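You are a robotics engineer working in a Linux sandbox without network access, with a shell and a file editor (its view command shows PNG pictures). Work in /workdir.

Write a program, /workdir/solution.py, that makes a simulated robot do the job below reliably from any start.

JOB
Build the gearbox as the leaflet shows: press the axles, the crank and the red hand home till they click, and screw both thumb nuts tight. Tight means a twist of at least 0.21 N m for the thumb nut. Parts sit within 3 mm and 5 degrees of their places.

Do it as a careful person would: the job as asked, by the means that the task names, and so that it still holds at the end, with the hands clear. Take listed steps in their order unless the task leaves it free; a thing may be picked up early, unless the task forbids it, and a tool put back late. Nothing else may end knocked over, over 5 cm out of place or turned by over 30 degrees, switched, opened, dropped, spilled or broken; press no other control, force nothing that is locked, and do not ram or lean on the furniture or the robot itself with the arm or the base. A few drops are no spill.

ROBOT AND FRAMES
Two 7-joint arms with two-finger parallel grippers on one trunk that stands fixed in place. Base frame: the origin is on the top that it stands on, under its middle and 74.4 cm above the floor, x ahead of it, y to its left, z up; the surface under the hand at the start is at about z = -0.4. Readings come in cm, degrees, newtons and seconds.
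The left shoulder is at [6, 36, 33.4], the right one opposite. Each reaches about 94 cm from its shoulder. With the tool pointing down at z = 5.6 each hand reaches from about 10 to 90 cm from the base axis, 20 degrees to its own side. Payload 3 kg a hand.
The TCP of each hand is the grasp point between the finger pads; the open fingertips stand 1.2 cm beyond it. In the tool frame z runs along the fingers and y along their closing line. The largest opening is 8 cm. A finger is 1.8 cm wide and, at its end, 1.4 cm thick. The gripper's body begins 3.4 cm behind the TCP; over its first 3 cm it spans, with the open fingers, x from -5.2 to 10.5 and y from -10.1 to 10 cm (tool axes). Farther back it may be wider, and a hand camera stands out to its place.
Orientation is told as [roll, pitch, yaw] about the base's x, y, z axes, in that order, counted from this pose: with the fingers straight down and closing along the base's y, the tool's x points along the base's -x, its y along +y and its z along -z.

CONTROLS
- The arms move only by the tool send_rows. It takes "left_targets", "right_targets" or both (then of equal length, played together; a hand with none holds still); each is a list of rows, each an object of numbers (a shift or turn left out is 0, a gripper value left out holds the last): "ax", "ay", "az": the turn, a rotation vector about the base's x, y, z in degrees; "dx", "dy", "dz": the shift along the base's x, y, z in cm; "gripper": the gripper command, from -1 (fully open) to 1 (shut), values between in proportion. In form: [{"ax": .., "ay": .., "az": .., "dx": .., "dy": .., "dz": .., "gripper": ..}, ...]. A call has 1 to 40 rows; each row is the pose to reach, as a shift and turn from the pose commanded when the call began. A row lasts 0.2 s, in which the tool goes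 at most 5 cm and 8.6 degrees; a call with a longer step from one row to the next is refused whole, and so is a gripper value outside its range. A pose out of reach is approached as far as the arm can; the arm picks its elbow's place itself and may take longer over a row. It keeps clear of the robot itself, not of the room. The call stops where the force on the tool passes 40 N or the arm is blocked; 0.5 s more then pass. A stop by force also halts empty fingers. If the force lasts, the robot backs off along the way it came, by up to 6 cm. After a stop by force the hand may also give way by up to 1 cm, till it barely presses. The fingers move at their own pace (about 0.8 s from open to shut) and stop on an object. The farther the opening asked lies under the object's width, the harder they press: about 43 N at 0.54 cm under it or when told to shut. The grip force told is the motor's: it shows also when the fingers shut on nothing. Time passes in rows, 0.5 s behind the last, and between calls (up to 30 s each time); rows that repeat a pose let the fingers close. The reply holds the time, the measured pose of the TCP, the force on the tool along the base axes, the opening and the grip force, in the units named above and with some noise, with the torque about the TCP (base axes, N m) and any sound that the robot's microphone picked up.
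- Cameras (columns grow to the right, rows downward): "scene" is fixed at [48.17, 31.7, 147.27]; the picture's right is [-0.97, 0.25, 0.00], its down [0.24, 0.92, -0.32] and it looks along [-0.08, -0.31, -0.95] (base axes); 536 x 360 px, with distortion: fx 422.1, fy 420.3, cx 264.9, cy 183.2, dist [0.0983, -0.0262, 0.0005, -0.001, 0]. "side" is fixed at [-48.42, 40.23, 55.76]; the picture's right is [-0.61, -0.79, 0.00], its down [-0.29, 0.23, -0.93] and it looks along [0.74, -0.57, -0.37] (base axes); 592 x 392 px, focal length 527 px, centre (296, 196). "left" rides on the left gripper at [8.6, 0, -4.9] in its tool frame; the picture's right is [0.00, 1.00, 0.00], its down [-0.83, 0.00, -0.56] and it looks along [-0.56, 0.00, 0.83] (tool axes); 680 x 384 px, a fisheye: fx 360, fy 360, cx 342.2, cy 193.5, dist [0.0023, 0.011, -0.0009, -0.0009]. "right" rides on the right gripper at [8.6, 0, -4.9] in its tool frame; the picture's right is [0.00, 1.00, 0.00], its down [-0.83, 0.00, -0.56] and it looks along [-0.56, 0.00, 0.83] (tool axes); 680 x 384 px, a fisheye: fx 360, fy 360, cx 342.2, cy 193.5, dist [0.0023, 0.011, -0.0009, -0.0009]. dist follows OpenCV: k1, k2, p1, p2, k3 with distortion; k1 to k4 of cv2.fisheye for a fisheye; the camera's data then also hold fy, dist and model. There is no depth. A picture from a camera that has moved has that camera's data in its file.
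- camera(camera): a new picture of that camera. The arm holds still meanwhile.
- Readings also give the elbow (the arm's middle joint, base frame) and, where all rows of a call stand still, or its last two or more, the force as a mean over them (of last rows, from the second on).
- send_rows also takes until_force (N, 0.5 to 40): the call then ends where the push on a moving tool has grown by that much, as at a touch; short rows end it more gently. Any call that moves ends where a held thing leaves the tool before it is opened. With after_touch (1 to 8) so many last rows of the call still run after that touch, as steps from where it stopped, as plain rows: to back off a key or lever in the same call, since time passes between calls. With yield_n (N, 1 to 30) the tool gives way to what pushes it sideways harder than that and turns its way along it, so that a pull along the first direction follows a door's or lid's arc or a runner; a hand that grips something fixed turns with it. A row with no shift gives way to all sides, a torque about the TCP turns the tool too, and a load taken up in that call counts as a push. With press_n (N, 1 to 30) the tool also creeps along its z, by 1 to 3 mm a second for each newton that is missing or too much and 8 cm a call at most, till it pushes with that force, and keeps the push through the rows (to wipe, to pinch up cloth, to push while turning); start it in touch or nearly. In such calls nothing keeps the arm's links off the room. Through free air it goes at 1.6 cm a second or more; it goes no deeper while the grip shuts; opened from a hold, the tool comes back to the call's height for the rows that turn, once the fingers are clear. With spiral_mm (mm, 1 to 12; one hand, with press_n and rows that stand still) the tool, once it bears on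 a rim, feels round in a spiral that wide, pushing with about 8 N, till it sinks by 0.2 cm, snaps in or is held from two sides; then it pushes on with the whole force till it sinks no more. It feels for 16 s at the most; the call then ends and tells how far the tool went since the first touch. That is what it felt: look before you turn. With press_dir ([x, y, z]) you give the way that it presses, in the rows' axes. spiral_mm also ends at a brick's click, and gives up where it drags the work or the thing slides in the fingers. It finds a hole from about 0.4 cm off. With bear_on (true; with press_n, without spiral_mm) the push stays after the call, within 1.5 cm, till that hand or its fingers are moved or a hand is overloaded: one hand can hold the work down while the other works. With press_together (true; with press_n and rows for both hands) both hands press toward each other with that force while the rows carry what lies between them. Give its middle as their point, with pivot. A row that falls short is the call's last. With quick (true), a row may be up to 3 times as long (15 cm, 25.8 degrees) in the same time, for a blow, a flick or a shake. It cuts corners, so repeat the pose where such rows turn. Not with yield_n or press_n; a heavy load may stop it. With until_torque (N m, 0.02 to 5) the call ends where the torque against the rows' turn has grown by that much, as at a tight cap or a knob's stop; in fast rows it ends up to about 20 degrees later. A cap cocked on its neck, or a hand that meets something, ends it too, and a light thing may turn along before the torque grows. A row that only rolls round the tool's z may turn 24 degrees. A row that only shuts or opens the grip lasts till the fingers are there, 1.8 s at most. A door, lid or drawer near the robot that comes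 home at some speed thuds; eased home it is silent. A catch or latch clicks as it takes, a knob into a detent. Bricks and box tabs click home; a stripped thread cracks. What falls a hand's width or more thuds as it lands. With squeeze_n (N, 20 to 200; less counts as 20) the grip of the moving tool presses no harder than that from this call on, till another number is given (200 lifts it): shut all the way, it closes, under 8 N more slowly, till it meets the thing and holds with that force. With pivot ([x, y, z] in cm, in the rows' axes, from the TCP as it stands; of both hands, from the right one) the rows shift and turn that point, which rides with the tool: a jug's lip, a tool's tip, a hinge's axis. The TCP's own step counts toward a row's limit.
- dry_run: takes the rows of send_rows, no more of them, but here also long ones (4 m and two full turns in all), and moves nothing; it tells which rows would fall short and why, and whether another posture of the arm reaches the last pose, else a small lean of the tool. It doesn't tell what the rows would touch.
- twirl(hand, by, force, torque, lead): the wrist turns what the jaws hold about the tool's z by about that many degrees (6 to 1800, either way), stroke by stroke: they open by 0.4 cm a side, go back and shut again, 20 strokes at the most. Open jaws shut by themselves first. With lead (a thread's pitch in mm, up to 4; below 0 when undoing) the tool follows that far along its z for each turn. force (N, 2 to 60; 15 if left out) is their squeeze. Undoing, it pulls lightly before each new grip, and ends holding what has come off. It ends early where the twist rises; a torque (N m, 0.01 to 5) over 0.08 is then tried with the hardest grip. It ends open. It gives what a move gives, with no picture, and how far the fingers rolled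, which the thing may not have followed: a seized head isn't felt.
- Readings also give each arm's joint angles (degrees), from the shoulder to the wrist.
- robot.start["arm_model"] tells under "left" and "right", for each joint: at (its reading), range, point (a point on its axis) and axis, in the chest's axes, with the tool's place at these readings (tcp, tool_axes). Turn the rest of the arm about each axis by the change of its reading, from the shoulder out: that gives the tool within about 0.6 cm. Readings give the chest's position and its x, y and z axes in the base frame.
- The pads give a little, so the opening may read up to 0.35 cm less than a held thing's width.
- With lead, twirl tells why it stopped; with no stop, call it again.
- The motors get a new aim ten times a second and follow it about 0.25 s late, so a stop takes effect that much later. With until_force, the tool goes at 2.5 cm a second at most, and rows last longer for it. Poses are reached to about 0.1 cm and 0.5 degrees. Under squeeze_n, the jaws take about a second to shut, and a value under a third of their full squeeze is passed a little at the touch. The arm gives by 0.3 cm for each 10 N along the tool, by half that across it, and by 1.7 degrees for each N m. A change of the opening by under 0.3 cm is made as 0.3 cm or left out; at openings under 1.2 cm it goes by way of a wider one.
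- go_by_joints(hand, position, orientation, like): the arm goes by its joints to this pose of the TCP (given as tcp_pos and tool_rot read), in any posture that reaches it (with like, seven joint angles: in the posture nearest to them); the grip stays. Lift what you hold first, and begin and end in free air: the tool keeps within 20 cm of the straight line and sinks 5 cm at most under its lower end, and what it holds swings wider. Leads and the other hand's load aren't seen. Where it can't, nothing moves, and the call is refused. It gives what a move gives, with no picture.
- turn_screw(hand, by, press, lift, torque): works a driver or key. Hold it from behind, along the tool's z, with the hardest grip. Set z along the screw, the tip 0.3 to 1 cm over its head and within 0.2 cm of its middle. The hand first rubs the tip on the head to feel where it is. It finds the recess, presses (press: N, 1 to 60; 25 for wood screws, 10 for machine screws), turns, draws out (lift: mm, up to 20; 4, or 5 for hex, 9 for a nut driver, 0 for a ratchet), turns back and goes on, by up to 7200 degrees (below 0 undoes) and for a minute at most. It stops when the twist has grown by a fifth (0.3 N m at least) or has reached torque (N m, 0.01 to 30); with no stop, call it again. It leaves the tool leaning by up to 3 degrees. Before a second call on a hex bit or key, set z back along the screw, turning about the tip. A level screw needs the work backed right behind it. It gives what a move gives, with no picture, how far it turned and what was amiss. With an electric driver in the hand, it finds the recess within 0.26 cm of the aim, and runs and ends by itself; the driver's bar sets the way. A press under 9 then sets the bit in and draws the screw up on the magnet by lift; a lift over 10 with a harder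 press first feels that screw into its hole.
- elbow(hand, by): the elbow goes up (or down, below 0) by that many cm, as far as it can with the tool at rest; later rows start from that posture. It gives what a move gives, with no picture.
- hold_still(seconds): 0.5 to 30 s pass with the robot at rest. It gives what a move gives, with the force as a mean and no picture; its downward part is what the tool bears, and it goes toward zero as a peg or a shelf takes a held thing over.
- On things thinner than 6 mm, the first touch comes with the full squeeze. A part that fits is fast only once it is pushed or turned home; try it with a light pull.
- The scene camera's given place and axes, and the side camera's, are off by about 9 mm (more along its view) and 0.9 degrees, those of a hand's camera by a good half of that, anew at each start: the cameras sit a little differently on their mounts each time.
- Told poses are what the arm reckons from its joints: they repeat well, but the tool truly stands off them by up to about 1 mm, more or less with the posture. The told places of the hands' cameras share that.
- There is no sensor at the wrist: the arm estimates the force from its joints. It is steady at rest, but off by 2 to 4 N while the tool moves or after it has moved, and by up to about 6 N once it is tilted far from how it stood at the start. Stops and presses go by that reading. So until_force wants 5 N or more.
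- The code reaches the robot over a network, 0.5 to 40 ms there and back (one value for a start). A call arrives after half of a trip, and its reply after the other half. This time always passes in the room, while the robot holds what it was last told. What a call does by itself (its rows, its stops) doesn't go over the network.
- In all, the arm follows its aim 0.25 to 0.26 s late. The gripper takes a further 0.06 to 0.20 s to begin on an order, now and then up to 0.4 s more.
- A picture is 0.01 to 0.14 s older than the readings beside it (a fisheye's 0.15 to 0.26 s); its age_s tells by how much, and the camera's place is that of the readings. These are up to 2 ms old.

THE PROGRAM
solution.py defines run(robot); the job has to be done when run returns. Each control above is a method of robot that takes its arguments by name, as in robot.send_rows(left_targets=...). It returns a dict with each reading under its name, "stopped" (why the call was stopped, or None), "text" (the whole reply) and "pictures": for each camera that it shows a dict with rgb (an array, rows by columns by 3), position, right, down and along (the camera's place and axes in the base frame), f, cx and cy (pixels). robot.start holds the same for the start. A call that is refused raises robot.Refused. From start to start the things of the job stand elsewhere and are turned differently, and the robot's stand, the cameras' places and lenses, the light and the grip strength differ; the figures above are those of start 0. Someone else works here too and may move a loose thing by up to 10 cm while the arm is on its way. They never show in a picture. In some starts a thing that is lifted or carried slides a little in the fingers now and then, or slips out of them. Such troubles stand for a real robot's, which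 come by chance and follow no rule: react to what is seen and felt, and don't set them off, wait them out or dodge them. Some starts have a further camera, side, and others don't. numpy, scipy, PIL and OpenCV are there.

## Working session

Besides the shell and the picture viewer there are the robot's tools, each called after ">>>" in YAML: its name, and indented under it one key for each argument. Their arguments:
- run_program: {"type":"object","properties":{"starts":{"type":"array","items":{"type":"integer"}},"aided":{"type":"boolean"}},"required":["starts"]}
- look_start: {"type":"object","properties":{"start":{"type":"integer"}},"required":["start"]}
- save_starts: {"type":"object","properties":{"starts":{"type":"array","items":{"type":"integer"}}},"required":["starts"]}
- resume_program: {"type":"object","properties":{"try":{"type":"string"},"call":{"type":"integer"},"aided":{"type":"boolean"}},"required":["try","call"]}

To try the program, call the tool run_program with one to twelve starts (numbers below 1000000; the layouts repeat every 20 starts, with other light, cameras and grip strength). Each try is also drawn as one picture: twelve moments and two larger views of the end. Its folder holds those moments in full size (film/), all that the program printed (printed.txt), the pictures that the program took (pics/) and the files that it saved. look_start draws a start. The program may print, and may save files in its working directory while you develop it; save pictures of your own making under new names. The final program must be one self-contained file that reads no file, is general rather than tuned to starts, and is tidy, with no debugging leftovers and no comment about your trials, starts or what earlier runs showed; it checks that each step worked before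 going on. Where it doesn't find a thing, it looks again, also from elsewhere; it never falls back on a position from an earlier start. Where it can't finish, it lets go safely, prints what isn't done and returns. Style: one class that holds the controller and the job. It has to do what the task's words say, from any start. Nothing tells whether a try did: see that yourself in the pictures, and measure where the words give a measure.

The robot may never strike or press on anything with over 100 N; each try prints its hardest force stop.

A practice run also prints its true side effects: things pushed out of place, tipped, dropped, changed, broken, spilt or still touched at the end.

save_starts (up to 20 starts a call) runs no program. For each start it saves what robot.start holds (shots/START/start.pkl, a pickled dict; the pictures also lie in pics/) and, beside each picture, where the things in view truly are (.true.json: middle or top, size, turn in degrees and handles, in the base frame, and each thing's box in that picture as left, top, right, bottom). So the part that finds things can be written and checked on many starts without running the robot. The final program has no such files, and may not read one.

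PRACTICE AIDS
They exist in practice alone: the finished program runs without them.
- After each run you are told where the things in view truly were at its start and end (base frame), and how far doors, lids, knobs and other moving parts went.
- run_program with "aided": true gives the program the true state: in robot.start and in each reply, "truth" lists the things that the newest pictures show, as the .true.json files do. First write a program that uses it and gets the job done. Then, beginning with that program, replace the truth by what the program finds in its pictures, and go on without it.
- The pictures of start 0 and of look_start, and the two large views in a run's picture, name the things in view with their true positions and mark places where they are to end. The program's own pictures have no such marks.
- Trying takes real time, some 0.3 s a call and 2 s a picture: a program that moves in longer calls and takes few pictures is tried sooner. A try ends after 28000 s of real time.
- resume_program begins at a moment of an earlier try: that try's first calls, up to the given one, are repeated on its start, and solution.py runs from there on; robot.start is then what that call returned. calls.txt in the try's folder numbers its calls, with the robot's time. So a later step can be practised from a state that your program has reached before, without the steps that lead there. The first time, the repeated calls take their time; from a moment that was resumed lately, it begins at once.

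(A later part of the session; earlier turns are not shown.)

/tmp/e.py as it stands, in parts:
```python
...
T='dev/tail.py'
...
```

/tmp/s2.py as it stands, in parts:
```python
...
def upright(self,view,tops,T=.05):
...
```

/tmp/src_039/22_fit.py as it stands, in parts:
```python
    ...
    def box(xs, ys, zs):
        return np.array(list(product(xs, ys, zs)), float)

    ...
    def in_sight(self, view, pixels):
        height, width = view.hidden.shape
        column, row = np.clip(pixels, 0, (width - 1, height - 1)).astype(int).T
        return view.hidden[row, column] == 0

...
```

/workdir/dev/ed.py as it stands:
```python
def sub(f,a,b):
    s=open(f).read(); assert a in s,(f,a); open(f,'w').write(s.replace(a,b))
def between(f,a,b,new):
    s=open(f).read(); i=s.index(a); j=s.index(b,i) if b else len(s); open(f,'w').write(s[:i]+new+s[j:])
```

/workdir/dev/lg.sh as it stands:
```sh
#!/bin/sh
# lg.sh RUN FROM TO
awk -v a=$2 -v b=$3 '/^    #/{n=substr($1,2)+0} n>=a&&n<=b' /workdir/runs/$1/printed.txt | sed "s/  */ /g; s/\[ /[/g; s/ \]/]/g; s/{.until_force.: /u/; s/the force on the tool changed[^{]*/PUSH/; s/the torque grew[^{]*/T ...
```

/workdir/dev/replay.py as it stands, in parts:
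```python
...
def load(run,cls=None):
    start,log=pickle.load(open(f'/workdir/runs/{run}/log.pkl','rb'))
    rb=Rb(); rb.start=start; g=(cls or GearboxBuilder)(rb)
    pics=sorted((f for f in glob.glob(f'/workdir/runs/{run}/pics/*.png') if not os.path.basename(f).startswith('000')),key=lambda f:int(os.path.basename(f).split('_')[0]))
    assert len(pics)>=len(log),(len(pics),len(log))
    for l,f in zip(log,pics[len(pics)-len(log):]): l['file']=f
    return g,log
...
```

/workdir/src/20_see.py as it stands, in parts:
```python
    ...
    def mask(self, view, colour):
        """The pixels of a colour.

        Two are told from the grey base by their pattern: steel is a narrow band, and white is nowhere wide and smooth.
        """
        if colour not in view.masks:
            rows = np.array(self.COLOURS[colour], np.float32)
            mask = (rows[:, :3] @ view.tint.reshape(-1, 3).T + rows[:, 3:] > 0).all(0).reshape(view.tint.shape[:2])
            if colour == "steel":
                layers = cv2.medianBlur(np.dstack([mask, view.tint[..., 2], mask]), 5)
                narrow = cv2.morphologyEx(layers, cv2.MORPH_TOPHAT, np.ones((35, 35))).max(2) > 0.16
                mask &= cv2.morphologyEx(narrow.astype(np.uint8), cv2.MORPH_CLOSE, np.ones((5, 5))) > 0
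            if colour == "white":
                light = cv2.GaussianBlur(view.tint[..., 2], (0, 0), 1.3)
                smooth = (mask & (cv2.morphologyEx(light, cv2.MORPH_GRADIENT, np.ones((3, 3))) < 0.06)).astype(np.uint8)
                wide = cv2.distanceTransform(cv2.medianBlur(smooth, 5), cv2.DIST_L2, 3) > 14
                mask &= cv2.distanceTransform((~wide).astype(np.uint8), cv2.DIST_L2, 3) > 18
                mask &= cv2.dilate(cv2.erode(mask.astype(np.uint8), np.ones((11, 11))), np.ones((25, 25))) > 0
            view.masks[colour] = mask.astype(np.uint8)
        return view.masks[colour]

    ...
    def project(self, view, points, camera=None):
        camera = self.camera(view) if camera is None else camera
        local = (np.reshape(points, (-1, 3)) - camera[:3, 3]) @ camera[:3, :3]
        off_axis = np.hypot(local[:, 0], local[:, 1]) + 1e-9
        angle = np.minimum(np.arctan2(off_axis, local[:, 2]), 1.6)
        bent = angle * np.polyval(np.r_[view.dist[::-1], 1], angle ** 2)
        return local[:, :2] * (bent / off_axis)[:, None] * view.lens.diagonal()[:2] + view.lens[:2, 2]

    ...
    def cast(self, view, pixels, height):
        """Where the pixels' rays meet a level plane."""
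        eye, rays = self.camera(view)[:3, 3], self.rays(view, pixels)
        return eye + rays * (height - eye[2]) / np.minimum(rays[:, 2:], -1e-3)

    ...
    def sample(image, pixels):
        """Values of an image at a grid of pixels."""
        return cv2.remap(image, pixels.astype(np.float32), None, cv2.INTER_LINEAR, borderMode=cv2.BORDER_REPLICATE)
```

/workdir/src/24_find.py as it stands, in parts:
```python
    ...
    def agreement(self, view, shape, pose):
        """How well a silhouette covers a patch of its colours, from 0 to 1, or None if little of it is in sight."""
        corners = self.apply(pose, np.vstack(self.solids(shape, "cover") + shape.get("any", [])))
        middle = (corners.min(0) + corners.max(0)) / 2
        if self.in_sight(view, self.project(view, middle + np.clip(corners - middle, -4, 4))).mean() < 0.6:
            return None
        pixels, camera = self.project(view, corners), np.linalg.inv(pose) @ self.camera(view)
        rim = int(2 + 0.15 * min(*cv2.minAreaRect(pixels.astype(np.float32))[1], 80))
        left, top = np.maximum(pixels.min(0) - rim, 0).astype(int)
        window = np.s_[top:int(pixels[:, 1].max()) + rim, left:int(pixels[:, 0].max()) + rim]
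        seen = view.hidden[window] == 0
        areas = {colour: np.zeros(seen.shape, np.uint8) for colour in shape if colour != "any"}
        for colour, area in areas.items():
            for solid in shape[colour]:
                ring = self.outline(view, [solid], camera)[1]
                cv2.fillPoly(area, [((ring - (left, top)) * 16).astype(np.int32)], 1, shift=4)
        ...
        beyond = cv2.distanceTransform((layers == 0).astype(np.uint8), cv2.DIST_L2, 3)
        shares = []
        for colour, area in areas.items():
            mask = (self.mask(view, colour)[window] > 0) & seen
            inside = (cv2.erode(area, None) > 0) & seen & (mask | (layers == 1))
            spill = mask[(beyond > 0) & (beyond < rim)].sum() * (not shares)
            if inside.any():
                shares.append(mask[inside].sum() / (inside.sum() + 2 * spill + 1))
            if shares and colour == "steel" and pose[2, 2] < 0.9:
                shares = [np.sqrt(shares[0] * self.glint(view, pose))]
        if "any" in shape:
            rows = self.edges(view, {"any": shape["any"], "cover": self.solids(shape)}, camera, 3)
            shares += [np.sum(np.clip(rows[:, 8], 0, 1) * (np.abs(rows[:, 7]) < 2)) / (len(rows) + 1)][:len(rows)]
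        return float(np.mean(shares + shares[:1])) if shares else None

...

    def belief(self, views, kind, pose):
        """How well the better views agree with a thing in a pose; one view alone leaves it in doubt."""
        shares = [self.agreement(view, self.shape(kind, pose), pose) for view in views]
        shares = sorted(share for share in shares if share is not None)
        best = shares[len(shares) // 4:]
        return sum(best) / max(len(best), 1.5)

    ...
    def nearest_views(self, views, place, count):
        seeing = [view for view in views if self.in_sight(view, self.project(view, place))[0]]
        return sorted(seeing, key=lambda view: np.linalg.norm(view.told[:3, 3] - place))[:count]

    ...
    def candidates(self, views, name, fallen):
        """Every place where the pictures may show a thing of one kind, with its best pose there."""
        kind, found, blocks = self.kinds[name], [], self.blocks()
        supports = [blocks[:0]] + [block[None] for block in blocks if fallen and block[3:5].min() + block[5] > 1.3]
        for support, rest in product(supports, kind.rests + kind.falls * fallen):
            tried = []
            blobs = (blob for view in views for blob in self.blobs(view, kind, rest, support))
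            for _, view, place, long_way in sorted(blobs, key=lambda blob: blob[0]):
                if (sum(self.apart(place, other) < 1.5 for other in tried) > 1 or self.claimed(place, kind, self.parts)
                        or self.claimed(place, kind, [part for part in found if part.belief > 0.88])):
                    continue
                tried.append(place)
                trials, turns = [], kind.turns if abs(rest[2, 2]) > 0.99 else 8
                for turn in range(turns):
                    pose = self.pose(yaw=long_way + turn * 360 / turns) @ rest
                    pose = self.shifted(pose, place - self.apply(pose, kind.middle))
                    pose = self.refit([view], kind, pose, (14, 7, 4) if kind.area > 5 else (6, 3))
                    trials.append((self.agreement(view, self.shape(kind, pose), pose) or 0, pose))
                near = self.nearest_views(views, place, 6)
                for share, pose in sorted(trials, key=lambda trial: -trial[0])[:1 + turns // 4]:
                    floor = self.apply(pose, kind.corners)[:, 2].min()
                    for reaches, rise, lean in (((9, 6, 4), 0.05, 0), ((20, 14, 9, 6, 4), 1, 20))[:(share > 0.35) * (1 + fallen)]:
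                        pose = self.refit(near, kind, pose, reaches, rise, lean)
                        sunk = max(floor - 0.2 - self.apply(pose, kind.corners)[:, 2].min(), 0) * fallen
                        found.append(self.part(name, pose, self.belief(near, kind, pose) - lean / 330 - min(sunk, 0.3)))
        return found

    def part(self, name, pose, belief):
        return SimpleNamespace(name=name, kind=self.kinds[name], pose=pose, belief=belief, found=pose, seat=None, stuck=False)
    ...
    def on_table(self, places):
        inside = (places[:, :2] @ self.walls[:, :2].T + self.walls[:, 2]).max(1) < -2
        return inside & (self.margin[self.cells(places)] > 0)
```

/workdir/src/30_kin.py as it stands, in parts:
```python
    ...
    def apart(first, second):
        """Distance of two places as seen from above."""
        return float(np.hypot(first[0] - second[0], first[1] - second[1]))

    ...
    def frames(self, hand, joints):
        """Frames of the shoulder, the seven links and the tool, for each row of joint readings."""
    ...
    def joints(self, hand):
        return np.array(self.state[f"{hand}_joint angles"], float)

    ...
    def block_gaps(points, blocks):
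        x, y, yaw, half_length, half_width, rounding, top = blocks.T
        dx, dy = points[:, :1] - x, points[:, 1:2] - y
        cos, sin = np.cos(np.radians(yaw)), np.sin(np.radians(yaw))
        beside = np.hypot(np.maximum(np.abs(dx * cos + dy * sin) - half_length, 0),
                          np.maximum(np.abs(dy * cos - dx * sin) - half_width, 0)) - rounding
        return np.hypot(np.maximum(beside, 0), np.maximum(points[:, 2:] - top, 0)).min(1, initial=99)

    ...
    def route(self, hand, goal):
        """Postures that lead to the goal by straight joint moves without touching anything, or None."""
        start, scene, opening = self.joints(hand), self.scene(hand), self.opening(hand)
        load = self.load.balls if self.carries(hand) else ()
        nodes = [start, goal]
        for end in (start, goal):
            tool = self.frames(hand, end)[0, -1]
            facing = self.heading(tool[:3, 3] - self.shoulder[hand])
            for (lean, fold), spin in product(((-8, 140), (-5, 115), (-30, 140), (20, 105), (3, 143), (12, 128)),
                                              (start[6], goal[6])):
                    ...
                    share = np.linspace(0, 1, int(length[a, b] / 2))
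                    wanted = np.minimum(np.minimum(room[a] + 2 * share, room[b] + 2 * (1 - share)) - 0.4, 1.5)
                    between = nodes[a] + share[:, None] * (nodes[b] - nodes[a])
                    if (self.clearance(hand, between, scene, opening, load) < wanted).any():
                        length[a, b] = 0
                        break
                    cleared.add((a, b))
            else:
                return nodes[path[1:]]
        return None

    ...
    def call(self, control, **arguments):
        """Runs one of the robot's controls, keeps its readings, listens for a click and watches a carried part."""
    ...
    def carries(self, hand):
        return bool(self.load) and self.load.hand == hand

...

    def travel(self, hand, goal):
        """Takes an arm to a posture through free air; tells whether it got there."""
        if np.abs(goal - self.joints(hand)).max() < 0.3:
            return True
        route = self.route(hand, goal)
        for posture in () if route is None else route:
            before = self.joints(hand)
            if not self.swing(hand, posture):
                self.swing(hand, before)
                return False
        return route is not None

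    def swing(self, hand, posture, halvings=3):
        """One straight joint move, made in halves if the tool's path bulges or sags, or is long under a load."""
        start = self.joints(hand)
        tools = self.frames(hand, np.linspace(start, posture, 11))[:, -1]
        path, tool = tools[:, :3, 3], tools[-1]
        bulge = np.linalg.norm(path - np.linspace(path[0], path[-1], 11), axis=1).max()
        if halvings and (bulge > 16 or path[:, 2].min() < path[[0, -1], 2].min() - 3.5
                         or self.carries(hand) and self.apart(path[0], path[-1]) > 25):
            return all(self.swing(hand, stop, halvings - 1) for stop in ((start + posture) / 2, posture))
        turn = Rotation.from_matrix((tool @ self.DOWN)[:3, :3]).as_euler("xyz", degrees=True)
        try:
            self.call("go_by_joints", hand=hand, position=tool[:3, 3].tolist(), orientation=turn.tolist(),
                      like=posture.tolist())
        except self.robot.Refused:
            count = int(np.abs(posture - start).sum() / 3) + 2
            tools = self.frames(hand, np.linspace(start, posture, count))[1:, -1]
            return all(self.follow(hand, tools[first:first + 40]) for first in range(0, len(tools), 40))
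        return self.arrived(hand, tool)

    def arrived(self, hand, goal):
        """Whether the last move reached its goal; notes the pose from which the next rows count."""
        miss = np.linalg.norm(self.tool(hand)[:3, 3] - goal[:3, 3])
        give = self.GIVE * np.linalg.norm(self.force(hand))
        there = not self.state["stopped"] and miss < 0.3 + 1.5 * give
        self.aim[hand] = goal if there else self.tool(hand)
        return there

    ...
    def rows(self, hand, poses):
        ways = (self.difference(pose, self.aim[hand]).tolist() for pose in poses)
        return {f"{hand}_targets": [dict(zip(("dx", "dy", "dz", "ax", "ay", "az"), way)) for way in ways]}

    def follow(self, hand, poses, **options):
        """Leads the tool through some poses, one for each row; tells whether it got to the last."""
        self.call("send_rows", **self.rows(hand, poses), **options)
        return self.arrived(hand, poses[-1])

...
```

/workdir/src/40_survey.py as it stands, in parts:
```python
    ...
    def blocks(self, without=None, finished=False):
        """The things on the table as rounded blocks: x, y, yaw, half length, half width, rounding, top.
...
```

```bash
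cd /workdir && sh dev/lg.sh 041_start21 820 862; grep -E "^ *(839|843|845)\b" runs/041_start21/calls.txt | cut -c1-400
```

```text
 #820 l [20.11 -8.11 15.21] [0.2 0.1 -20.] F [-2.4 -0.6 -1.4] Tz 0.07 op 0.0 31.8 
 #821 l go_b [28.65 2.63 13.26] [-0.2 0.1 -4.5] F [-1.5 -1.3 1.] Tz -0.03 op 0.0 31.7 
 #823 look ([28.7, 2.8, 7.1], -94.0, 0, [6.6, 7.6])
 #823 support 0.57
 #824 l u7} [28.68 2.68 9.7] [-0.1 0.1 -4.] F [-0.5 -0.7 0.8] Tz 0.15 op 0.0 31.8 
 #825 l u7} [28.72 2.65 8.79] [-0.1 0.1 -3.9] F [-1.7 -1.6 0.7] Tz 0.03 op 0.0 32.1 PUSH
 #826 l [28.7 2.67 9.04] [-0.2 0.1 -4.] F [-1.8 -0.4 -0.2] Tz -0.06 op 0.0 31.5 
 #827 l u7} [28.71 2.65 8.8] [-0.1 0.1 -4.] F [-1.9 -0.5 -0.1] Tz 0.11 op 0.0 31.5 PUSH
 #828 l [28.64 2.72 13.24] [-0.2 0.1 -4.] F [-1. -0.5 0.8] Tz 0.04 op 0.0 31.7 
 feel 0.0 8.35 -> 0.04
STEP 15 # 828 ring 8.175 t 1423.1 real 1706 base [28.71 2.72 -0.79] -94.12
 pick ring left [29.11 -37.56 -0.79] tilt 0 w 5.0 cost 0.51 [73. 60. -0. 63. 0. 57. -73.]
 #829 l [28.65 2.71 13.21] [-0.2 0.1 -4.] F [-1. -0.3 0.7] Tz 0.04 op 6.85 0.0 
 #829 REFUSED go_by_joints it found no way there; nothing moved
 #830 l [32.99 -14.75 13.37] [-0.1 0.2 -55.] F [-0.9 -1.2 -0.4] Tz -0.03 op 6.85 0.0 
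 #831 l [32.51 -29.43 10.83] [-0.3 -0.1 -105.9] F [-0.9 -0.2 0.6] Tz 0.05 op 6.85 0.1 
 #832 l [29.11 -37.61 7.52] [0. 0.2 -145.4] F [-1.1 0. 0.5] Tz 0.06 op 6.85 0.1 
 #834 look ([29.0, -37.5, -0.4], 2.0, 0, [-0.8, 0.1])
 agree pick 0.87
 #835 l [29.03 -37.5 3.49] [0. 0.2 -145.4] F [-2.2 -0.6 1.] Tz 0.14 op 6.85 0.0 
 #836 l u10} [28.96 -37.54 0.54] [0. 0.2 -145.4] F [-1.9 -0.9 0.7] Tz 0.04 op 6.85 0.2 
 #837 l {squeeze_n: 200} [29. -37.54 0.55] [0. 0.2 -145.4] F [-2.2 -1. 0.6] Tz 0.0 op 4.86 40.6 
 #838 l [28.97 -37.55 3.53] [0. 0.2 -145.4] F [-0.6 -2.1 -0.6] Tz -0.1 op 4.86 41.4 
 #839 l [29. -37.47 7.41] [-0.1 0.2 -145.4] F [-2.1 -1.6 -1.5] Tz 0.08 op 4.86 40.5 
 picked: op 4.86 held [-0.02 0. 1.34]
 #839 REFUSED go_by_joints it found no way there; nothing moved
 #840 l [27.64 -30.62 9.4] [-0.5 2.9 -116.9] F [-1.2 0. -2.1] Tz 0.1 op 4.86 41.2 
 #841 l [32.59 -19.11 12.99] [0.7 1.5 -74.7] F [-3. -0.9 -0.4] Tz -0.04 op 4.86 40.6 
 #842 l [33.76 -15.99 14.05] [0. 0. -63.8] F [-2.2 -0.9 0.] Tz 0.03 op 4.86 41.0 
 #843 l go_b [25.8 -14.07 8.73] [1.9 6.5 -74.7] F [-1.9 -0.8 4.4] Tz 0.07 op 4.86 40.6 the force on the tool passed its limit at 68 N (the readings ar
 #844 l go_b [33.82 -15.99 14.01] [0.1 0.2 -63.7] F [-2.6 -0.7 -1.1] Tz 0.03 op 4.86 41.3 
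 #845 l go_b [40.56 -2.62 9.18] [-1.5 12.8 -87.7] F [-0.5 -0.8 -0.8] Tz 0.01 op 4.86 41.1 
 #846 l go_b [51.93 12.62 16.68] [1.3 10. -96.1] F [-2.3 -0.5 -0.4] Tz -0.03 op 4.82 40.4 
 #847 l go_b [40.71 1.43 14.8] [1.3 5. -88.5] F [-1.9 -0.1 0.] Tz 0.02 op 4.82 39.8 
 #848 l go_b [28.14 -5.38 14.07] [0. 0.4 -78.8] F [-0.4 -0.5 -1.3] Tz -0.07 op 4.82 40.2 
 #850 look ([28.2, -5.4, 12.7], 73.0, 6, [11.9, 13.4])
 #850 support 0.83
 #851 l [28.16 -5.37 14.07] [0. 0.3 -78.8] F [-0.4 -0.5 -0.8] Tz -0.13 op 4.82 40.3 
 #852 l u7} [28.09 -5.41 12.26] [0. 0.4 -78.8] F [-1.5 -0.9 -0.4] Tz 0.14 op 4.82 40.0 
 #853 l u7} [28.09 -5.48 10.07] [0. 0.4 -78.8] F [-0.9 0.7 4.9] Tz 0.08 op 4.82 39.9 
 #854 l u7} [28.1 -5.44 9.39] [0. 0. -78.9] F [-1.6 -1.3 -1.2] Tz 0.27 op 4.82 40.1 PUSH
 #855 l [28.09 -5.44 9.63] [0. 0.1 -78.9] F [-1. -0.5 -2.1] Tz 0.04 op 4.82 40.7 
 #856 l u7} [28.12 -5.51 9.39] [0. 0. -78.9] F [-0.6 -1. -0.8] Tz 0.12 op 4.82 40.1 PUSH
 #857 l [28.13 -5.38 9.4] [0. 0. -78.9] F [-1.6 -0.8 -1.7] Tz 0.16 op 6.02 0.1 
 #858 l [28.07 -5.33 14.05] [0. 0. -78.9] F [-3.9 -1. -0.9] Tz -0.04 op 6.02 0.0 
 #859 l [28.07 -5.35 14.03] [0. 0. -78.9] F [-3.9 -0.8 -0.7] Tz -0.03 op 2.62 0.1 
 #860 l go_b [28.11 -5.43 14.14] [0. 0. -109.4] F [-1.6 -1.4 -0.4] Tz -0.02 op 2.62 0.0 
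 #862 look ([28.1, -5.4, 8.0], 73.0, 0, [7.6, 8.5])
 support 0.47
839 1457.9 s send_rows
843 1479.7 s go_by_joints
845 1483.1 s go_by_joints
```

```bash
cd /workdir && grep -c REFUSED runs/039_*/printed.txt runs/041_*/printed.txt | sed 's/runs.//; s/.printed.txt//' | tr '\n' ' '; echo; grep -B8 "did not get there" runs/041_start12/printed.txt | cut -c1-190 | sed "s/  */ /g"; grep -B9 -m2 "missed the crank" runs/041_start21/printed.txt | cut -c1-190 | sed "s/  */ /g"; grep "pick crank" runs/041_start21/printed.txt
```

```text
039_start10:0 039_start16:32 039_start18:50 039_start21:2 039_start23:0 039_start24:1 039_start25:1 039_start35:2 039_start36:16 039_start41:7 041_start12:4 041_start13:0 041_start15:2 041_start16:1 041_start18:1 041_start2:11 041_start21:24 041_start41:1 041_start5:1 041_start6:1 
 pick short collar left [21.41 24.25 -0.85] tilt 20 w 1.8 cost 2.9 [-78. 40. 88. 172. -60. 53. 46.]
 #101 l send [34.39 51.22 13.17] [ -0.2 0. 119.8] F [ 1. 1.1 -1.4] Tz -0.03 op 3.64 0.1 
 #102 l go_b [46.15 27.81 12.2 ] [-11.7 -4.6 57.4] F [ 0.2 -0.4 -1.1] Tz -0.02 op 3.64 0.1 
 #103 l go_b [27.66 24.08 3.82] [ 6.8 19.7 15.6] F [-0.5 -1.4 -0.8] Tz -0.13 op 3.64 0.1 
 #103 REFUSED go_by_joints it found no way there; nothing moved
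 #104 l send [22.1 23.18 6.41] [ -0.2 23.5 -21.1] F [ 0.8 0.3 -0.3] Tz -0.09 op 3.64 0.0 
 #105 l send [22.24 23.34 6.86] [ -0.3 22.1 -23.9] F [ 0.2 -1.5 2. ] Tz -0.04 op 3.64 0.1 {'left hand out of reach, approached as far as the arm can': "row 7 (row 7: the arm would me
 #106 l go_b [46.15 27.78 12.2 ] [-11.7 -4.6 57.5] F [ 0.7 0.7 -0.8] Tz -0.27 op 3.64 0.0 
Setback: the arm did not get there.
 pick short collar left [21.41 24.25 -0.85] tilt 20 w 1.8 cost 2.89 [-78. 40. 88. 172. -60. 53. 46.]
 #107 l go_b [44.89 30.79 9.87] [10.8 -3.1 48.4] F [ 2.1 -0.9 0.3] Tz 0.07 op 3.64 0.0 
 #107 REFUSED go_by_joints it found no way there; nothing moved
 #108 l send [27.78 25.01 6.53] [ 7.6 19.3 -4.8] F [0.4 0. 2.3] Tz -0.02 op 3.64 0.0 
 #109 l send [23.21 23.66 7.38] [ 0.8 20.1 -26.2] F [ 1.1 -0.9 0.5] Tz 0.06 op 3.64 0.0 {'left hand out of reach, approached as far as the arm can': "row 16 (row 16: the arm would m
 #110 l go_b [44.9 30.9 9.85] [10.8 -2.8 48.7] F [-0.3 -1.4 1.8] Tz -0.02 op 3.64 0.0 
Setback: the arm did not get there.
 #1173 l send [19.53 11.1 10.22] [-40.4 -5.7 177.5] F [-1.4 -0.5 -0.1] Tz 0.02 op 5.73 0.1 
 #1174 l send [14.66 18.9 7.91] [-25.2 -37.3 128.7] F [-0.8 -0.4 1. ] Tz 0.0 op 5.73 0.0 
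 #1175 l send [12.27 21.72 8. ] [ 0.1 -41.1 87.1] F [-0.7 -0.5 -0.7] Tz -0.08 op 5.73 0.1 
 #1177 look
 agree pick 0.98
 #1178 l send [12.33 23.18 6.25] [ 0.1 -41.1 87.6] F [-1.5 -1.6 -0.4] Tz 0.07 op 5.73 0.0 {'left hand out of reach, approached as far as the arm can': 'row 2 (row 2: joint 4 at its e
 #1179 l send [12.33 23.18 6.26] [ 0.1 -41.1 87.6] F [-1.4 -1.5 -0.3] Tz 0.08 op 5.73 0.0 
 #1180 l send [12.34 23.32 6. ] [ 0. -41.1 87.7] F [-0.3 -0.9 0. ] Tz 0.16 op 5.73 0.0 {'left hand out of reach, approached as far as the arm can': "row 1 (row 1: the arm would me
 #1181 l send [12.19 21.88 7.92] [ 0.1 -41.1 88.1] F [ 0.8 -0.6 -0.7] Tz 0.06 op 5.73 0.2 
Setback: the fingers missed the crank.
--
 #1195 REFUSED go_by_joints it found no way there; nothing moved
 #1196 l send [16.5 21.53 10.07] [-10.3 -47.8 100.2] F [-0.8 -1.9 -0.6] Tz 0.17 op 5.73 0.1 
 #1197 l send [12.26 21.88 7.97] [ -0.1 -41.2 87.7] F [ 0.4 -1.5 0. ] Tz 0.1 op 5.73 0.2 
 #1199 look
 agree pick 0.98
 #1200 l send [12.35 23.6 5.58] [ 0.1 -41.7 87.7] F [-1.8 -1.3 0.5] Tz 0.13 op 5.73 0.1 {'left hand out of reach, approached as far as the arm can': 'row 2 (row 2: joint 3, 4 at it
 #1201 l send [12.35 23.59 5.59] [ 0.1 -41.6 87.7] F [-1.8 -1.3 0.4] Tz 0.14 op 5.73 0.0 
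 #1202 l send [12.42 23.8 5.23] [ 0.1 -41.7 88.2] F [-2.9 -1.7 0.3] Tz -0.03 op 5.73 0.1 {'left hand out of reach, approached as far as the arm can': 'row 1 (row 1: joint 3, 4 at i
 #1203 l send [12.29 21.77 8. ] [ 0. -40.9 88.2] F [-1.6 -1. -0.1] Tz -0.01 op 5.73 0.0 
Setback: the fingers missed the crank.
  pick crank left [11.03 26.11  0.31] tilt -41 w 5.1 cost 3.77 [ -26.   27.   89.  170.  -45.   65. -161.]
  pick crank left [10.99 26.19  0.31] tilt -41 w 5.1 cost 3.96 [ -26.   27.   89.  170.  -45.   65. -161.]
  pick crank left [10.97 26.17  0.31] tilt -41 w 5.1 cost 3.96 [ -27.   27.   89.  170.  -44.   65. -161.]
  pick crank left [10.99 26.17  0.31] tilt -41 w 5.1 cost 3.96 [ -26.   27.   89.  170.  -45.   65. -161.]
  pick crank left [10.98 26.17  0.31] tilt -41 w 5.1 cost 3.96 [ -26.   27.   89.  170.  -45.   65. -161.]
  pick crank left [10.98 26.18  0.31] tilt -41 w 5.1 cost 3.96 [ -26.   27.   89.  170.  -45.   65. -161.]
  pick crank left [10.96 26.16  0.31] tilt -41 w 5.1 cost 3.96 [ -26.   27.   89.  170.  -44.   65. -161.]
  pick crank left [10.98 26.18  0.31] tilt -41 w 5.1 cost 3.96 [ -26.   27.   89.  170.  -45.   65. -161.]
  pick crank left [10.97 26.19  0.31] tilt -41 w 5.1 cost 3.96 [ -27.   27.   89.  170.  -44.   65. -161.]
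  pick crank left [10.99 26.18  0.31] tilt -41 w 5.1 cost 3.96 [ -26.   27.   89.  170.  -45.   65. -161.]
  pick crank left [10.96 26.21  0.31] tilt -41 w 5.1 cost 3.96 [ -27.   27.   89.  170.  -44.   65. -161.]
  pick crank left [10.99 26.21  0.31] tilt -41 w 5.1 cost 3.96 [ -26.   27.   89.  170.  -45.   65. -161.]
  pick crank left [11.   26.17  0.31] tilt -41 w 5.1 cost 3.96 [ -26.   27.   89.  170.  -45.   65. -161.]
  pick crank left [10.98 26.18  0.31] tilt -41 w 5.1 cost 3.96 [ -26.   27.   89.  170.  -45.   65. -161.]
  pick crank left [10.97 26.18  0.31] tilt -41 w 5.1 cost 3.96 [ -26.   27.   89.  170.  -44.   65. -161.]
  pick crank left [10.99 26.19  0.31] tilt -41 w 5.1 cost 3.96 [ -27.   27.   89.  170.  -44.   65. -161.]
```

```bash
cd /workdir && grep -A300 "STEP 19" runs/041_start41/printed.txt | grep -vE " (go_b) |support|look$" | sed "s/  */ /g" | cut -c1-130 | head -50; tail -n 6 runs/041_start41/printed.txt | cut -c1-200; grep -A300 "STEP 19" runs/041_start41/printed.txt | grep look | awk '{print $1}' | tr '\n' ' '
```

```text
STEP 19 # 1273 red hand 8.175 t 2161.2 real 3833 base [27.75 32.78 -0.07] -94.1
 pick red hand right [49.32 9.22 -0.06] tilt -20 w 2.2 cost 0.82 [ 50. 45. -3. 86. -2. 69. -191.]
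 #1274 r send [ 31.13 -31.56 69.31] [-0.1 10.1 10. ] F [ 1.8 0.3 -1.3] Tz -0.24 op 3.98 0.1 
 agree pick 0.95
 #1280 r send [49.44 9.35 5.01] [ 0.2 -20.1 -120.2] F [ 3.5 -1.6 -1. ] Tz -0.05 op 3.98 0.1 
 #1281 r send {'until_force': 10} [49.42 9.35 1.98] [ 0.2 -20.1 -120.2] F [ 1. -0.5 -0.7] Tz 0.03 op 3.98 0.1 
 #1282 r send {'squeeze_n': 200} [49.42 9.34 1.97] [ 0.2 -20.2 -120.2] F [ 1. -0.4 -0.7] Tz 0.02 op 2.09 34.8 
 #1283 r send [49.38 9.37 4.9 ] [ 0.2 -20.2 -120.2] F [ 1. -1. -2.5] Tz -0.29 op 2.09 35.6 
 #1284 r send [50.12 10.5 8.81] [ 0.2 -20.2 -120.2] F [ 1.8 -0.7 -0.6] Tz -0.25 op 2.09 35.0 
 picked: op 2.09 held [0.57 0. 1.95]
Setback: the red hand slipped.
 #1286 l send [25.56 52.47 69.32] [ 0.1 10. 40. ] F [-2.5 3.6 0.1] Tz 0.14 op 7.97 0.1 
 located red hand [50.06 10.38 6.78] -> [43.67 22.84 1.58] up -1.0 belief 0.0
 pick red hand left [43.67 22.84 1.58] tilt -24 w 2.2 cost 0.5 [ 14. 17. 5. 136. 1. 51. -176.]
 #1308 l send [47.01 21.32 13.95] [ 0. -0.1 160. ] F [-3. 4.2 0.5] Tz 0.07 op 3.98 0.0 
 agree pick 0.9
 #1312 l send [43.8 22.89 4.56] [ 0. -24.1 165. ] F [-2.5 3.2 0.5] Tz 0.05 op 3.98 0.0 
 #1313 l send {'until_force': 10} [43.81 22.84 1.56] [ 0. -24.1 165.1] F [-1.2 3.4 1.5] Tz 0.36 op 3.98 0.1 
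 #1314 l send {'squeeze_n': 200} [43.81 22.83 1.55] [ 0. -24.1 165.1] F [-1.1 3.4 1.5] Tz 0.36 op 3.09 35.0 
 #1315 l send [43.8 22.88 4.5 ] [ 0. -24.1 165.1] F [-0.4 2.4 0.5] Tz 0.03 op 3.09 34.9 
 #1316 l send [45.32 22.49 8.17] [ 0. -24.1 165.1] F [-1.5 4.1 -0.4] Tz 0.1 op 3.09 35.0 
 picked: op 3.09 held [-0.16 0. 0.03]
Setback: the red hand slipped.
 #1319 l send [43.77 22.89 4.55] [ -0.1 -24. 165.1] F [-3.1 4.1 0.2] Tz 0.14 op 2.12 35.3 
 #1320 l send {'until_force': 7} [43.81 22.82 1.79] [ -0.1 -24. 165.1] F [-1.1 2.9 0.4] Tz 0.29 op 2.11 34.9 the force on the tool
 #1321 l send [43.8 22.86 2.02] [ -0.1 -24. 165.1] F [-1.6 3.2 -0.3] Tz 0.23 op 2.11 34.9 
 #1322 l send {'until_force': 7} [43.79 22.83 1.75] [ -0.1 -24. 165.1] F [-2.4 3.6 0.1] Tz 0.24 op 2.11 35.1 the force on the tool
 #1323 l send [43.79 22.83 1.74] [ -0.1 -24. 165.1] F [-2.4 3.6 -0.2] Tz 0.24 op 4.01 0.2 
 #1324 l send [43.78 22.89 4.51] [ -0.1 -24. 165.1] F [-2.6 3.3 -0.6] Tz -0.07 op 4.01 0.0 
 #1325 l send [45.34 22.44 8.16] [ -0.1 -24. 165.1] F [-2.7 3.6 -0.8] Tz 0.1 op 4.01 0.1 
 put down red hand [43.67 22.84 1.58] -1.0
 #1326 l send [45.36 22.44 8.17] [ -0.1 -24. 165.1] F [-2.5 3.6 -0.6] Tz 0.09 op 8.0 0.1 
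 located red hand [43.67 22.84 1.58] -> [43.83 22.74 1.58] up -1.0 belief 0.91
 pick red hand left [43.83 22.74 1.58] tilt -20 w 2.2 cost 0.57 [-47. 18. 54. 165. -8. -9. -43.]
 #1336 l send [40.49 25.25 15.97] [ 0.2 0.1 -39.9] F [-0.8 5.3 -0.9] Tz -0.09 op 4.0 0.0 
 agree pick 0.96
 #1340 l send [43.72 22.84 4.47] [ 0.1 -20.1 -51.2] F [-0.7 3.6 1.2] Tz -0.05 op 4.0 0.1 
 #1341 l send {'until_force': 10} [43.76 22.88 1.51] [ 0.2 -20. -51.2] F [-1. 3.1 0.1] Tz 0.16 op 4.0 0.1 
 #1342 l send {'squeeze_n': 200} [43.76 22.88 1.51] [ 0.2 -20. -51.2] F [-0.9 3.1 0.4] Tz 0.16 op 2.1 35.0 
 #1343 l send [43.69 22.89 4.51] [ 0.2 -20. -51.3] F [-3.1 4.7 -1.2] Tz -0.16 op 2.09 34.8 
 #1344 l send [42.82 23.88 8.3 ] [ -0.1 -20.2 -51. ] F [-1.4 4.4 -1.1] Tz -0.14 op 2.09 35.0 
 picked: op 2.1 held [-0.17 -0. -0.02]
 #1347 l send [43.95 18.15 5.6 ] [ 0. 56. -51.] F [-1.6 3.2 0.3] Tz 0.3 op 2.09 35.1 
 #1348 l send {'until_force': 7} [43.93 18.13 2.59] [ 0. 56. -51.1] F [-1.2 4.3 1.3] Tz 0.47 op 2.09 35.0 
 #1349 l send [43.93 18.13 2.59] [ 0. 56. -51.1] F [-1.2 4.3 1.3] Tz 0.46 op 3.39 0.2 
 #1350 l send [43.92 18.13 5.61] [ -0.1 56. -51.1] F [-0.6 5.1 -0.3] Tz 0.29 op 3.39 0.1 
 #1351 l send [46.01 15.47 7.85] [ -0.1 56. -51.1] F [-4.2 3.8 -0.3] Tz -0.05 op 3.39 0.1 
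 put down red hand [44. 18. 2.42] -0.24
 pick red hand left [44. 18. 2.42] tilt -20 w 2.2 cost 0.6 [-36. 14. 52. 166. -6. -11. -32.]
 #1352 l send [46.01 15.5 7.84] [ 0. 56. -51.1] F [-4.2 3.8 -0.3] Tz -0.04 op 3.99 0.0 
  feel 8.175 11.12 -> -0.031
The gearbox is built.
    #1469 r go_b  [45.91 -1.35 47.48] [ 11.6   2.4 103.1] F [ 2.6 -0.1 -1.6] Tz -0.16 op 0.0 27.4  
    #1470 r go_b  [ 31.1  -31.58  69.36] [ 0.   9.9 10. ] F [ 1.2  1.  -3. ] Tz -0.16 op 0.0 26.9  
END t 2557.3 real 8131
                                                                                                                                                                                                        
#1279 #1292 #1295 #1298 #1301 #1304 #1307 #1311 #1329 #1332 #1335 #1339 #1356 #1360 #1363 #1366 #1369 #1372 #1375 #1379 #1395 #1399 #1402 #1405 #1408 #1411 #1414 #1418 #1437 #1446 #1458 
```

```bash
cd /workdir && cp -r src /tmp/src_041 && python3 - <<'E'
import sys; sys.path.insert(0,'dev')
from ed import *
F='src/24_find.py'
sub(F,'''        pixels, camera = self.project(view, corners), np.linalg.inv(pose) @ self.camera(view)
''','''        if "steel" in shape and pose[2, 2] > 0.9:
            return float(self.upright(view, middle + self.box(*[(-0.15, 0, 0.15)] * 3)).max())
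        pixels, camera = self.project(view, corners), np.linalg.inv(pose) @ self.camera(view)
''')
sub(F,'''colour == "steel" and pose[2, 2] < 0.9:''','''colour == "steel":''')
sub(F,'''    def belief(self''','''    def upright(self, view, tops):
        """How much each of some places looks like a standing axle's top: a grey spot with two long edges under it."""
        sight = tops - self.camera(view)[:3, 3]
        across = np.cross(sight, (0, 0, 1)) / np.hypot(*sight.T[:2])[:, None]
        beyond = tops + 0.7 * np.cross(across, sight) / np.linalg.norm(sight, axis=1)[:, None]
        spine = np.stack([beyond, tops, *(tops - (0, 0, down) for down in np.linspace(0.6, 4.2, 20))], 1)
        grid = spine[:, :, None] + np.linspace(-0.64, 0.64, 9)[:, None] * across[:, None, None]
        tint = self.sample(view.tint, self.project(view, grid).reshape(len(tops), -1, 2)).reshape(grid.shape)
        spot = tint[:, 1, 3:6].mean(1)
        grey = np.clip(spot @ self.COLOURS["steel"][0][:3] / 0.22, 0, 1)
        distinct = np.minimum(np.linalg.norm(tint[:, (0, 1, 1), (4, 0, 8)] - spot[:, None], axis=2) / 0.2, 1).mean(1)
        slopes = (tint[:, 2:, 2:, 2] - tint[:, 2:, :-2, 2]).reshape(-1, 4, 5, 7)
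        steady = np.abs(slopes.mean(2)) - slopes.std(2)
        edged = np.clip(np.minimum(steady[..., :2].max(2), steady[..., -2:].max(2)) / 0.05, 0, 1).mean(1)
        return np.sqrt(grey * distinct) * (0.3 + 0.7 * edged) * self.in_sight(view, self.project(view, tops))

    def belief(self''')
sub(F,'''        return found

    def part(self''','''        return found + (self.standing_axles(views) if name == "axle" else [])

    def standing_axles(self, views):
        """The likeliest places of an unknown axle that stands on the table, in a hole, on the base or on the holder."""
        kind, tops, found = self.kinds["axle"], np.zeros((0, 3)), []
        for view, foot in product(views, (0, 0.65, 1.3, 2, 3)):
            pixels = np.argwhere(self.mask(view, "steel")[::3, ::3])[:, ::-1] * 3
            places = self.cast(view, np.vstack([pixels, (0, 0)]), self.table + foot + kind.height)
            places = places[(np.linalg.norm(places - view.told[:3, 3], axis=1) < 45) & self.on_table(places)]
            places = places[self.block_gaps(places - (0, 0, 2), self.blocks()) > 0.8]
            if len(places):
                tops = np.vstack([tops, places[self.upright(view, places).argsort()[-25:]]])
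        scores = len(tops) and np.sort([self.upright(view, tops) for view in views], 0)[-4:].sum(0)
        while len(found) < 4 and np.any(scores):
            top = tops[scores.argmax()]
            scores[np.hypot(*(tops - top).T[:2]) < 1.4] = 0
            pose = self.pose(top - (0, 0, kind.height))
            found.append(self.part("axle", pose, self.belief(self.nearest_views(views, top, 6), kind, pose)))
        return found

    def part(self''')
F='src/30_kin.py'
between(F,'    def travel(','    def arrived(','''    def travel(self, hand, goal):
        """Takes an arm to a posture through free air; tells whether it got there."""
        if np.abs(goal - self.joints(hand)).max() < 0.3:
            return True
        route = self.route(hand, goal)
        for start, end in zip(route, route[1:]):
            before = self.joints(hand)
            if not self.swing(hand, start, end):
                self.swing(hand, self.joints(hand), before)
                return False
        return len(route) > 0

    def swing(self, hand, start, end, halvings=3):
        """One straight joint move, made in halves if the tool's path bulges or sags, or is long under a load.

        If the robot refuses it, or the arm has strayed into another posture, the tool follows the same path in rows.
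        """
        tools = self.frames(hand, np.linspace(start, end, int(np.abs(end - start).sum() / 3) + 2))[:, -1]
        path, middle = tools[:, :3, 3], (start + end) / 2
        bulge = np.linalg.norm(path - np.linspace(path[0], path[-1], len(path)), axis=1).max()
        if halvings and (bulge > 16 or path[:, 2].min() < path[[0, -1], 2].min() - 3.5
                         or self.carries(hand) and self.apart(path[0], path[-1]) > 25):
            return self.swing(hand, start, middle, halvings - 1) and self.swing(hand, middle, end, halvings - 1)
        if np.abs(self.joints(hand) - start).max() < 10:
            turn = Rotation.from_matrix((tools[-1] @ self.DOWN)[:3, :3]).as_euler("xyz", degrees=True)
            with suppress(self.robot.Refused):
                self.call("go_by_joints", hand=hand, position=path[-1].tolist(), orientation=turn.tolist(), like=end.tolist())
                return self.arrived(hand, tools[-1])
        return all(self.follow(hand, tools[first:first + 40]) for first in range(1, len(tools), 40))

''')
sub(F,'''"""Postures that lead to the goal by straight joint moves without touching anything, or None."""''','''"""Postures that lead from here to the goal by straight joint moves without touching anything, if any do."""''')
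sub(F,'''                return nodes[path[1:]]
        return None''','''                return nodes[path]
        return []''')
E
./mk.sh; cd dev; OMP_NUM_THREADS=1 python3 t_loc.py 041_start12,axle 041_start13,axle 041_start15,axle 041_start16,axle 041_start2,axle 041_start21,axle 041_start41,axle 041_start5,axle 041_start6,axle 039_start18,axle 039_start41,axle
```

```text
041_start12
 147(6v 6s) axle: 0.83@27,46,6.7 0.79T@34,36,2.3 0.78@29,49,5.7 0.66@2,44,3.7 
 212(45v 41s) axle: 1.00T@29,54,6.7 0.97@11,9,4.5 0.84@32,33,3.7 0.84T@34,35,2.4
041_start13
 127(46v 41s) axle: 0.93T@29,46,6.7 0.91@21,-8,3.7 0.91@18,20,3.7 0.80@17,45,3.7
041_start15
 104(46v 37s) axle: 0.98T@23,47,4.4 0.97@27,-2,5.5 0.92@21,46,4.5 0.82@12,3,3.7
041_start16
 173(6v 4s) axle: 0.80@31,19,3.7 0.78@31,17,5.0 0.72@30,14,4.4 0.69@8,28,3.7 
 209(50v 48s) axle: 1.00T@36,18,3.7 0.97@30,16,5.5 0.96@29,-14,5.5 0.92@52,43,3.7
041_start2
 114(44v 45s) axle: 0.98@29,-24,5.7 0.94@22,-45,4.7 0.93@46,-56,3.7 0.91@31,-18,4.7
041_start21
 177(6v 4s) axle: 0.93T@46,25,0.4 0.92@30,17,5.5 0.77@56,26,3.7 0.73@57,17,3.7
041_start41
 171(3v 1s) axle: 0.95T@23,68,4.4 0.74@22,53,3.7 0.70@26,59,6.7 0.61@30,46,3.7 
 220(6v 6s) axle: 1.00@29,48,5.5 0.88T@35,42,2.1 0.85@28,46,5.7 0.83@34,48,4.4
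041_start5
 129(3v 1s) axle: 1.00T@19,58,4.4 0.69@26,43,6.7 0.50@22,57,6.7 0.47@29,34,2.1 
 203(20v 15s) axle: 0.93T@19,43,0.4 0.90@30,7,5.4 0.77@34,34,5.7 0.72@26,7,3.7
041_start6
 168(6v 7s) axle: 0.98@28,28,3.7 0.94@26,25,6.6 0.91T@35,14,0.4 0.76@24,16,6.7 
 231(6v 5s) axle: 1.00@19,15,3.7 1.00@22,14,5.0 0.92@38,1,0.4 0.91@-6,-14,3.7
039_start18
 233(62v 67s) axle: 0.87@29,-24,3.7 0.87@0,-3,3.7 0.86@-3,-2,3.7 0.84T@55,-27,0.5 
 536(72v 87s) axle: 0.99T@29,-18,5.0 0.92@29,-25,4.8 0.85@24,-24,3.7 0.81@12,18,3.7 
 834(118v 139s) axle: 1.00T@29,-18,5.0 0.99@28,4,3.7 0.97@18,4,3.7 0.93@27,4,4.7
039_start41
 169(6v 6s) axle: 0.86@29,39,3.7 0.81T@31,60,0.4 0.71@25,57,5.7 0.63@27,58,5.7 
 235(3v 4s) axle: 1.00T@27,35,5.0 0.96@28,47,5.5 0.74@12,26,4.4 0.67@28,18,5.5 
 249(49v 60s) axle: 0.96T@27,36,5.0 0.94@26,19,3.7 0.91T@28,41,4.4 0.89@-1,3,3.7 
 537(12v 15s) axle: 0.92@26,19,4.3 0.92@19,48,0.4 0.89@29,46,5.5 0.85T@31,60,0.3 
 591(3v 3s) axle: 0.85@29,47,5.5 0.81T@31,60,0.4 0.77@18,47,0.4 0.76@27,47,5.7 
 643(9v 15s) axle: 0.90@19,48,0.3 0.75@28,48,3.7 0.68T@24,36,2.4 0.61@26,-1,3.7 
 684(18v 25s) axle: 0.97@27,19,5.5 0.93@29,47,4.6 0.91@19,48,0.3 0.75T@24,36,2.3 
 770(50v 47s) axle: 1.00@32,49,6.7 0.94@31,47,5.5 0.94@5,44,3.7 0.89@11,43,3.7
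```

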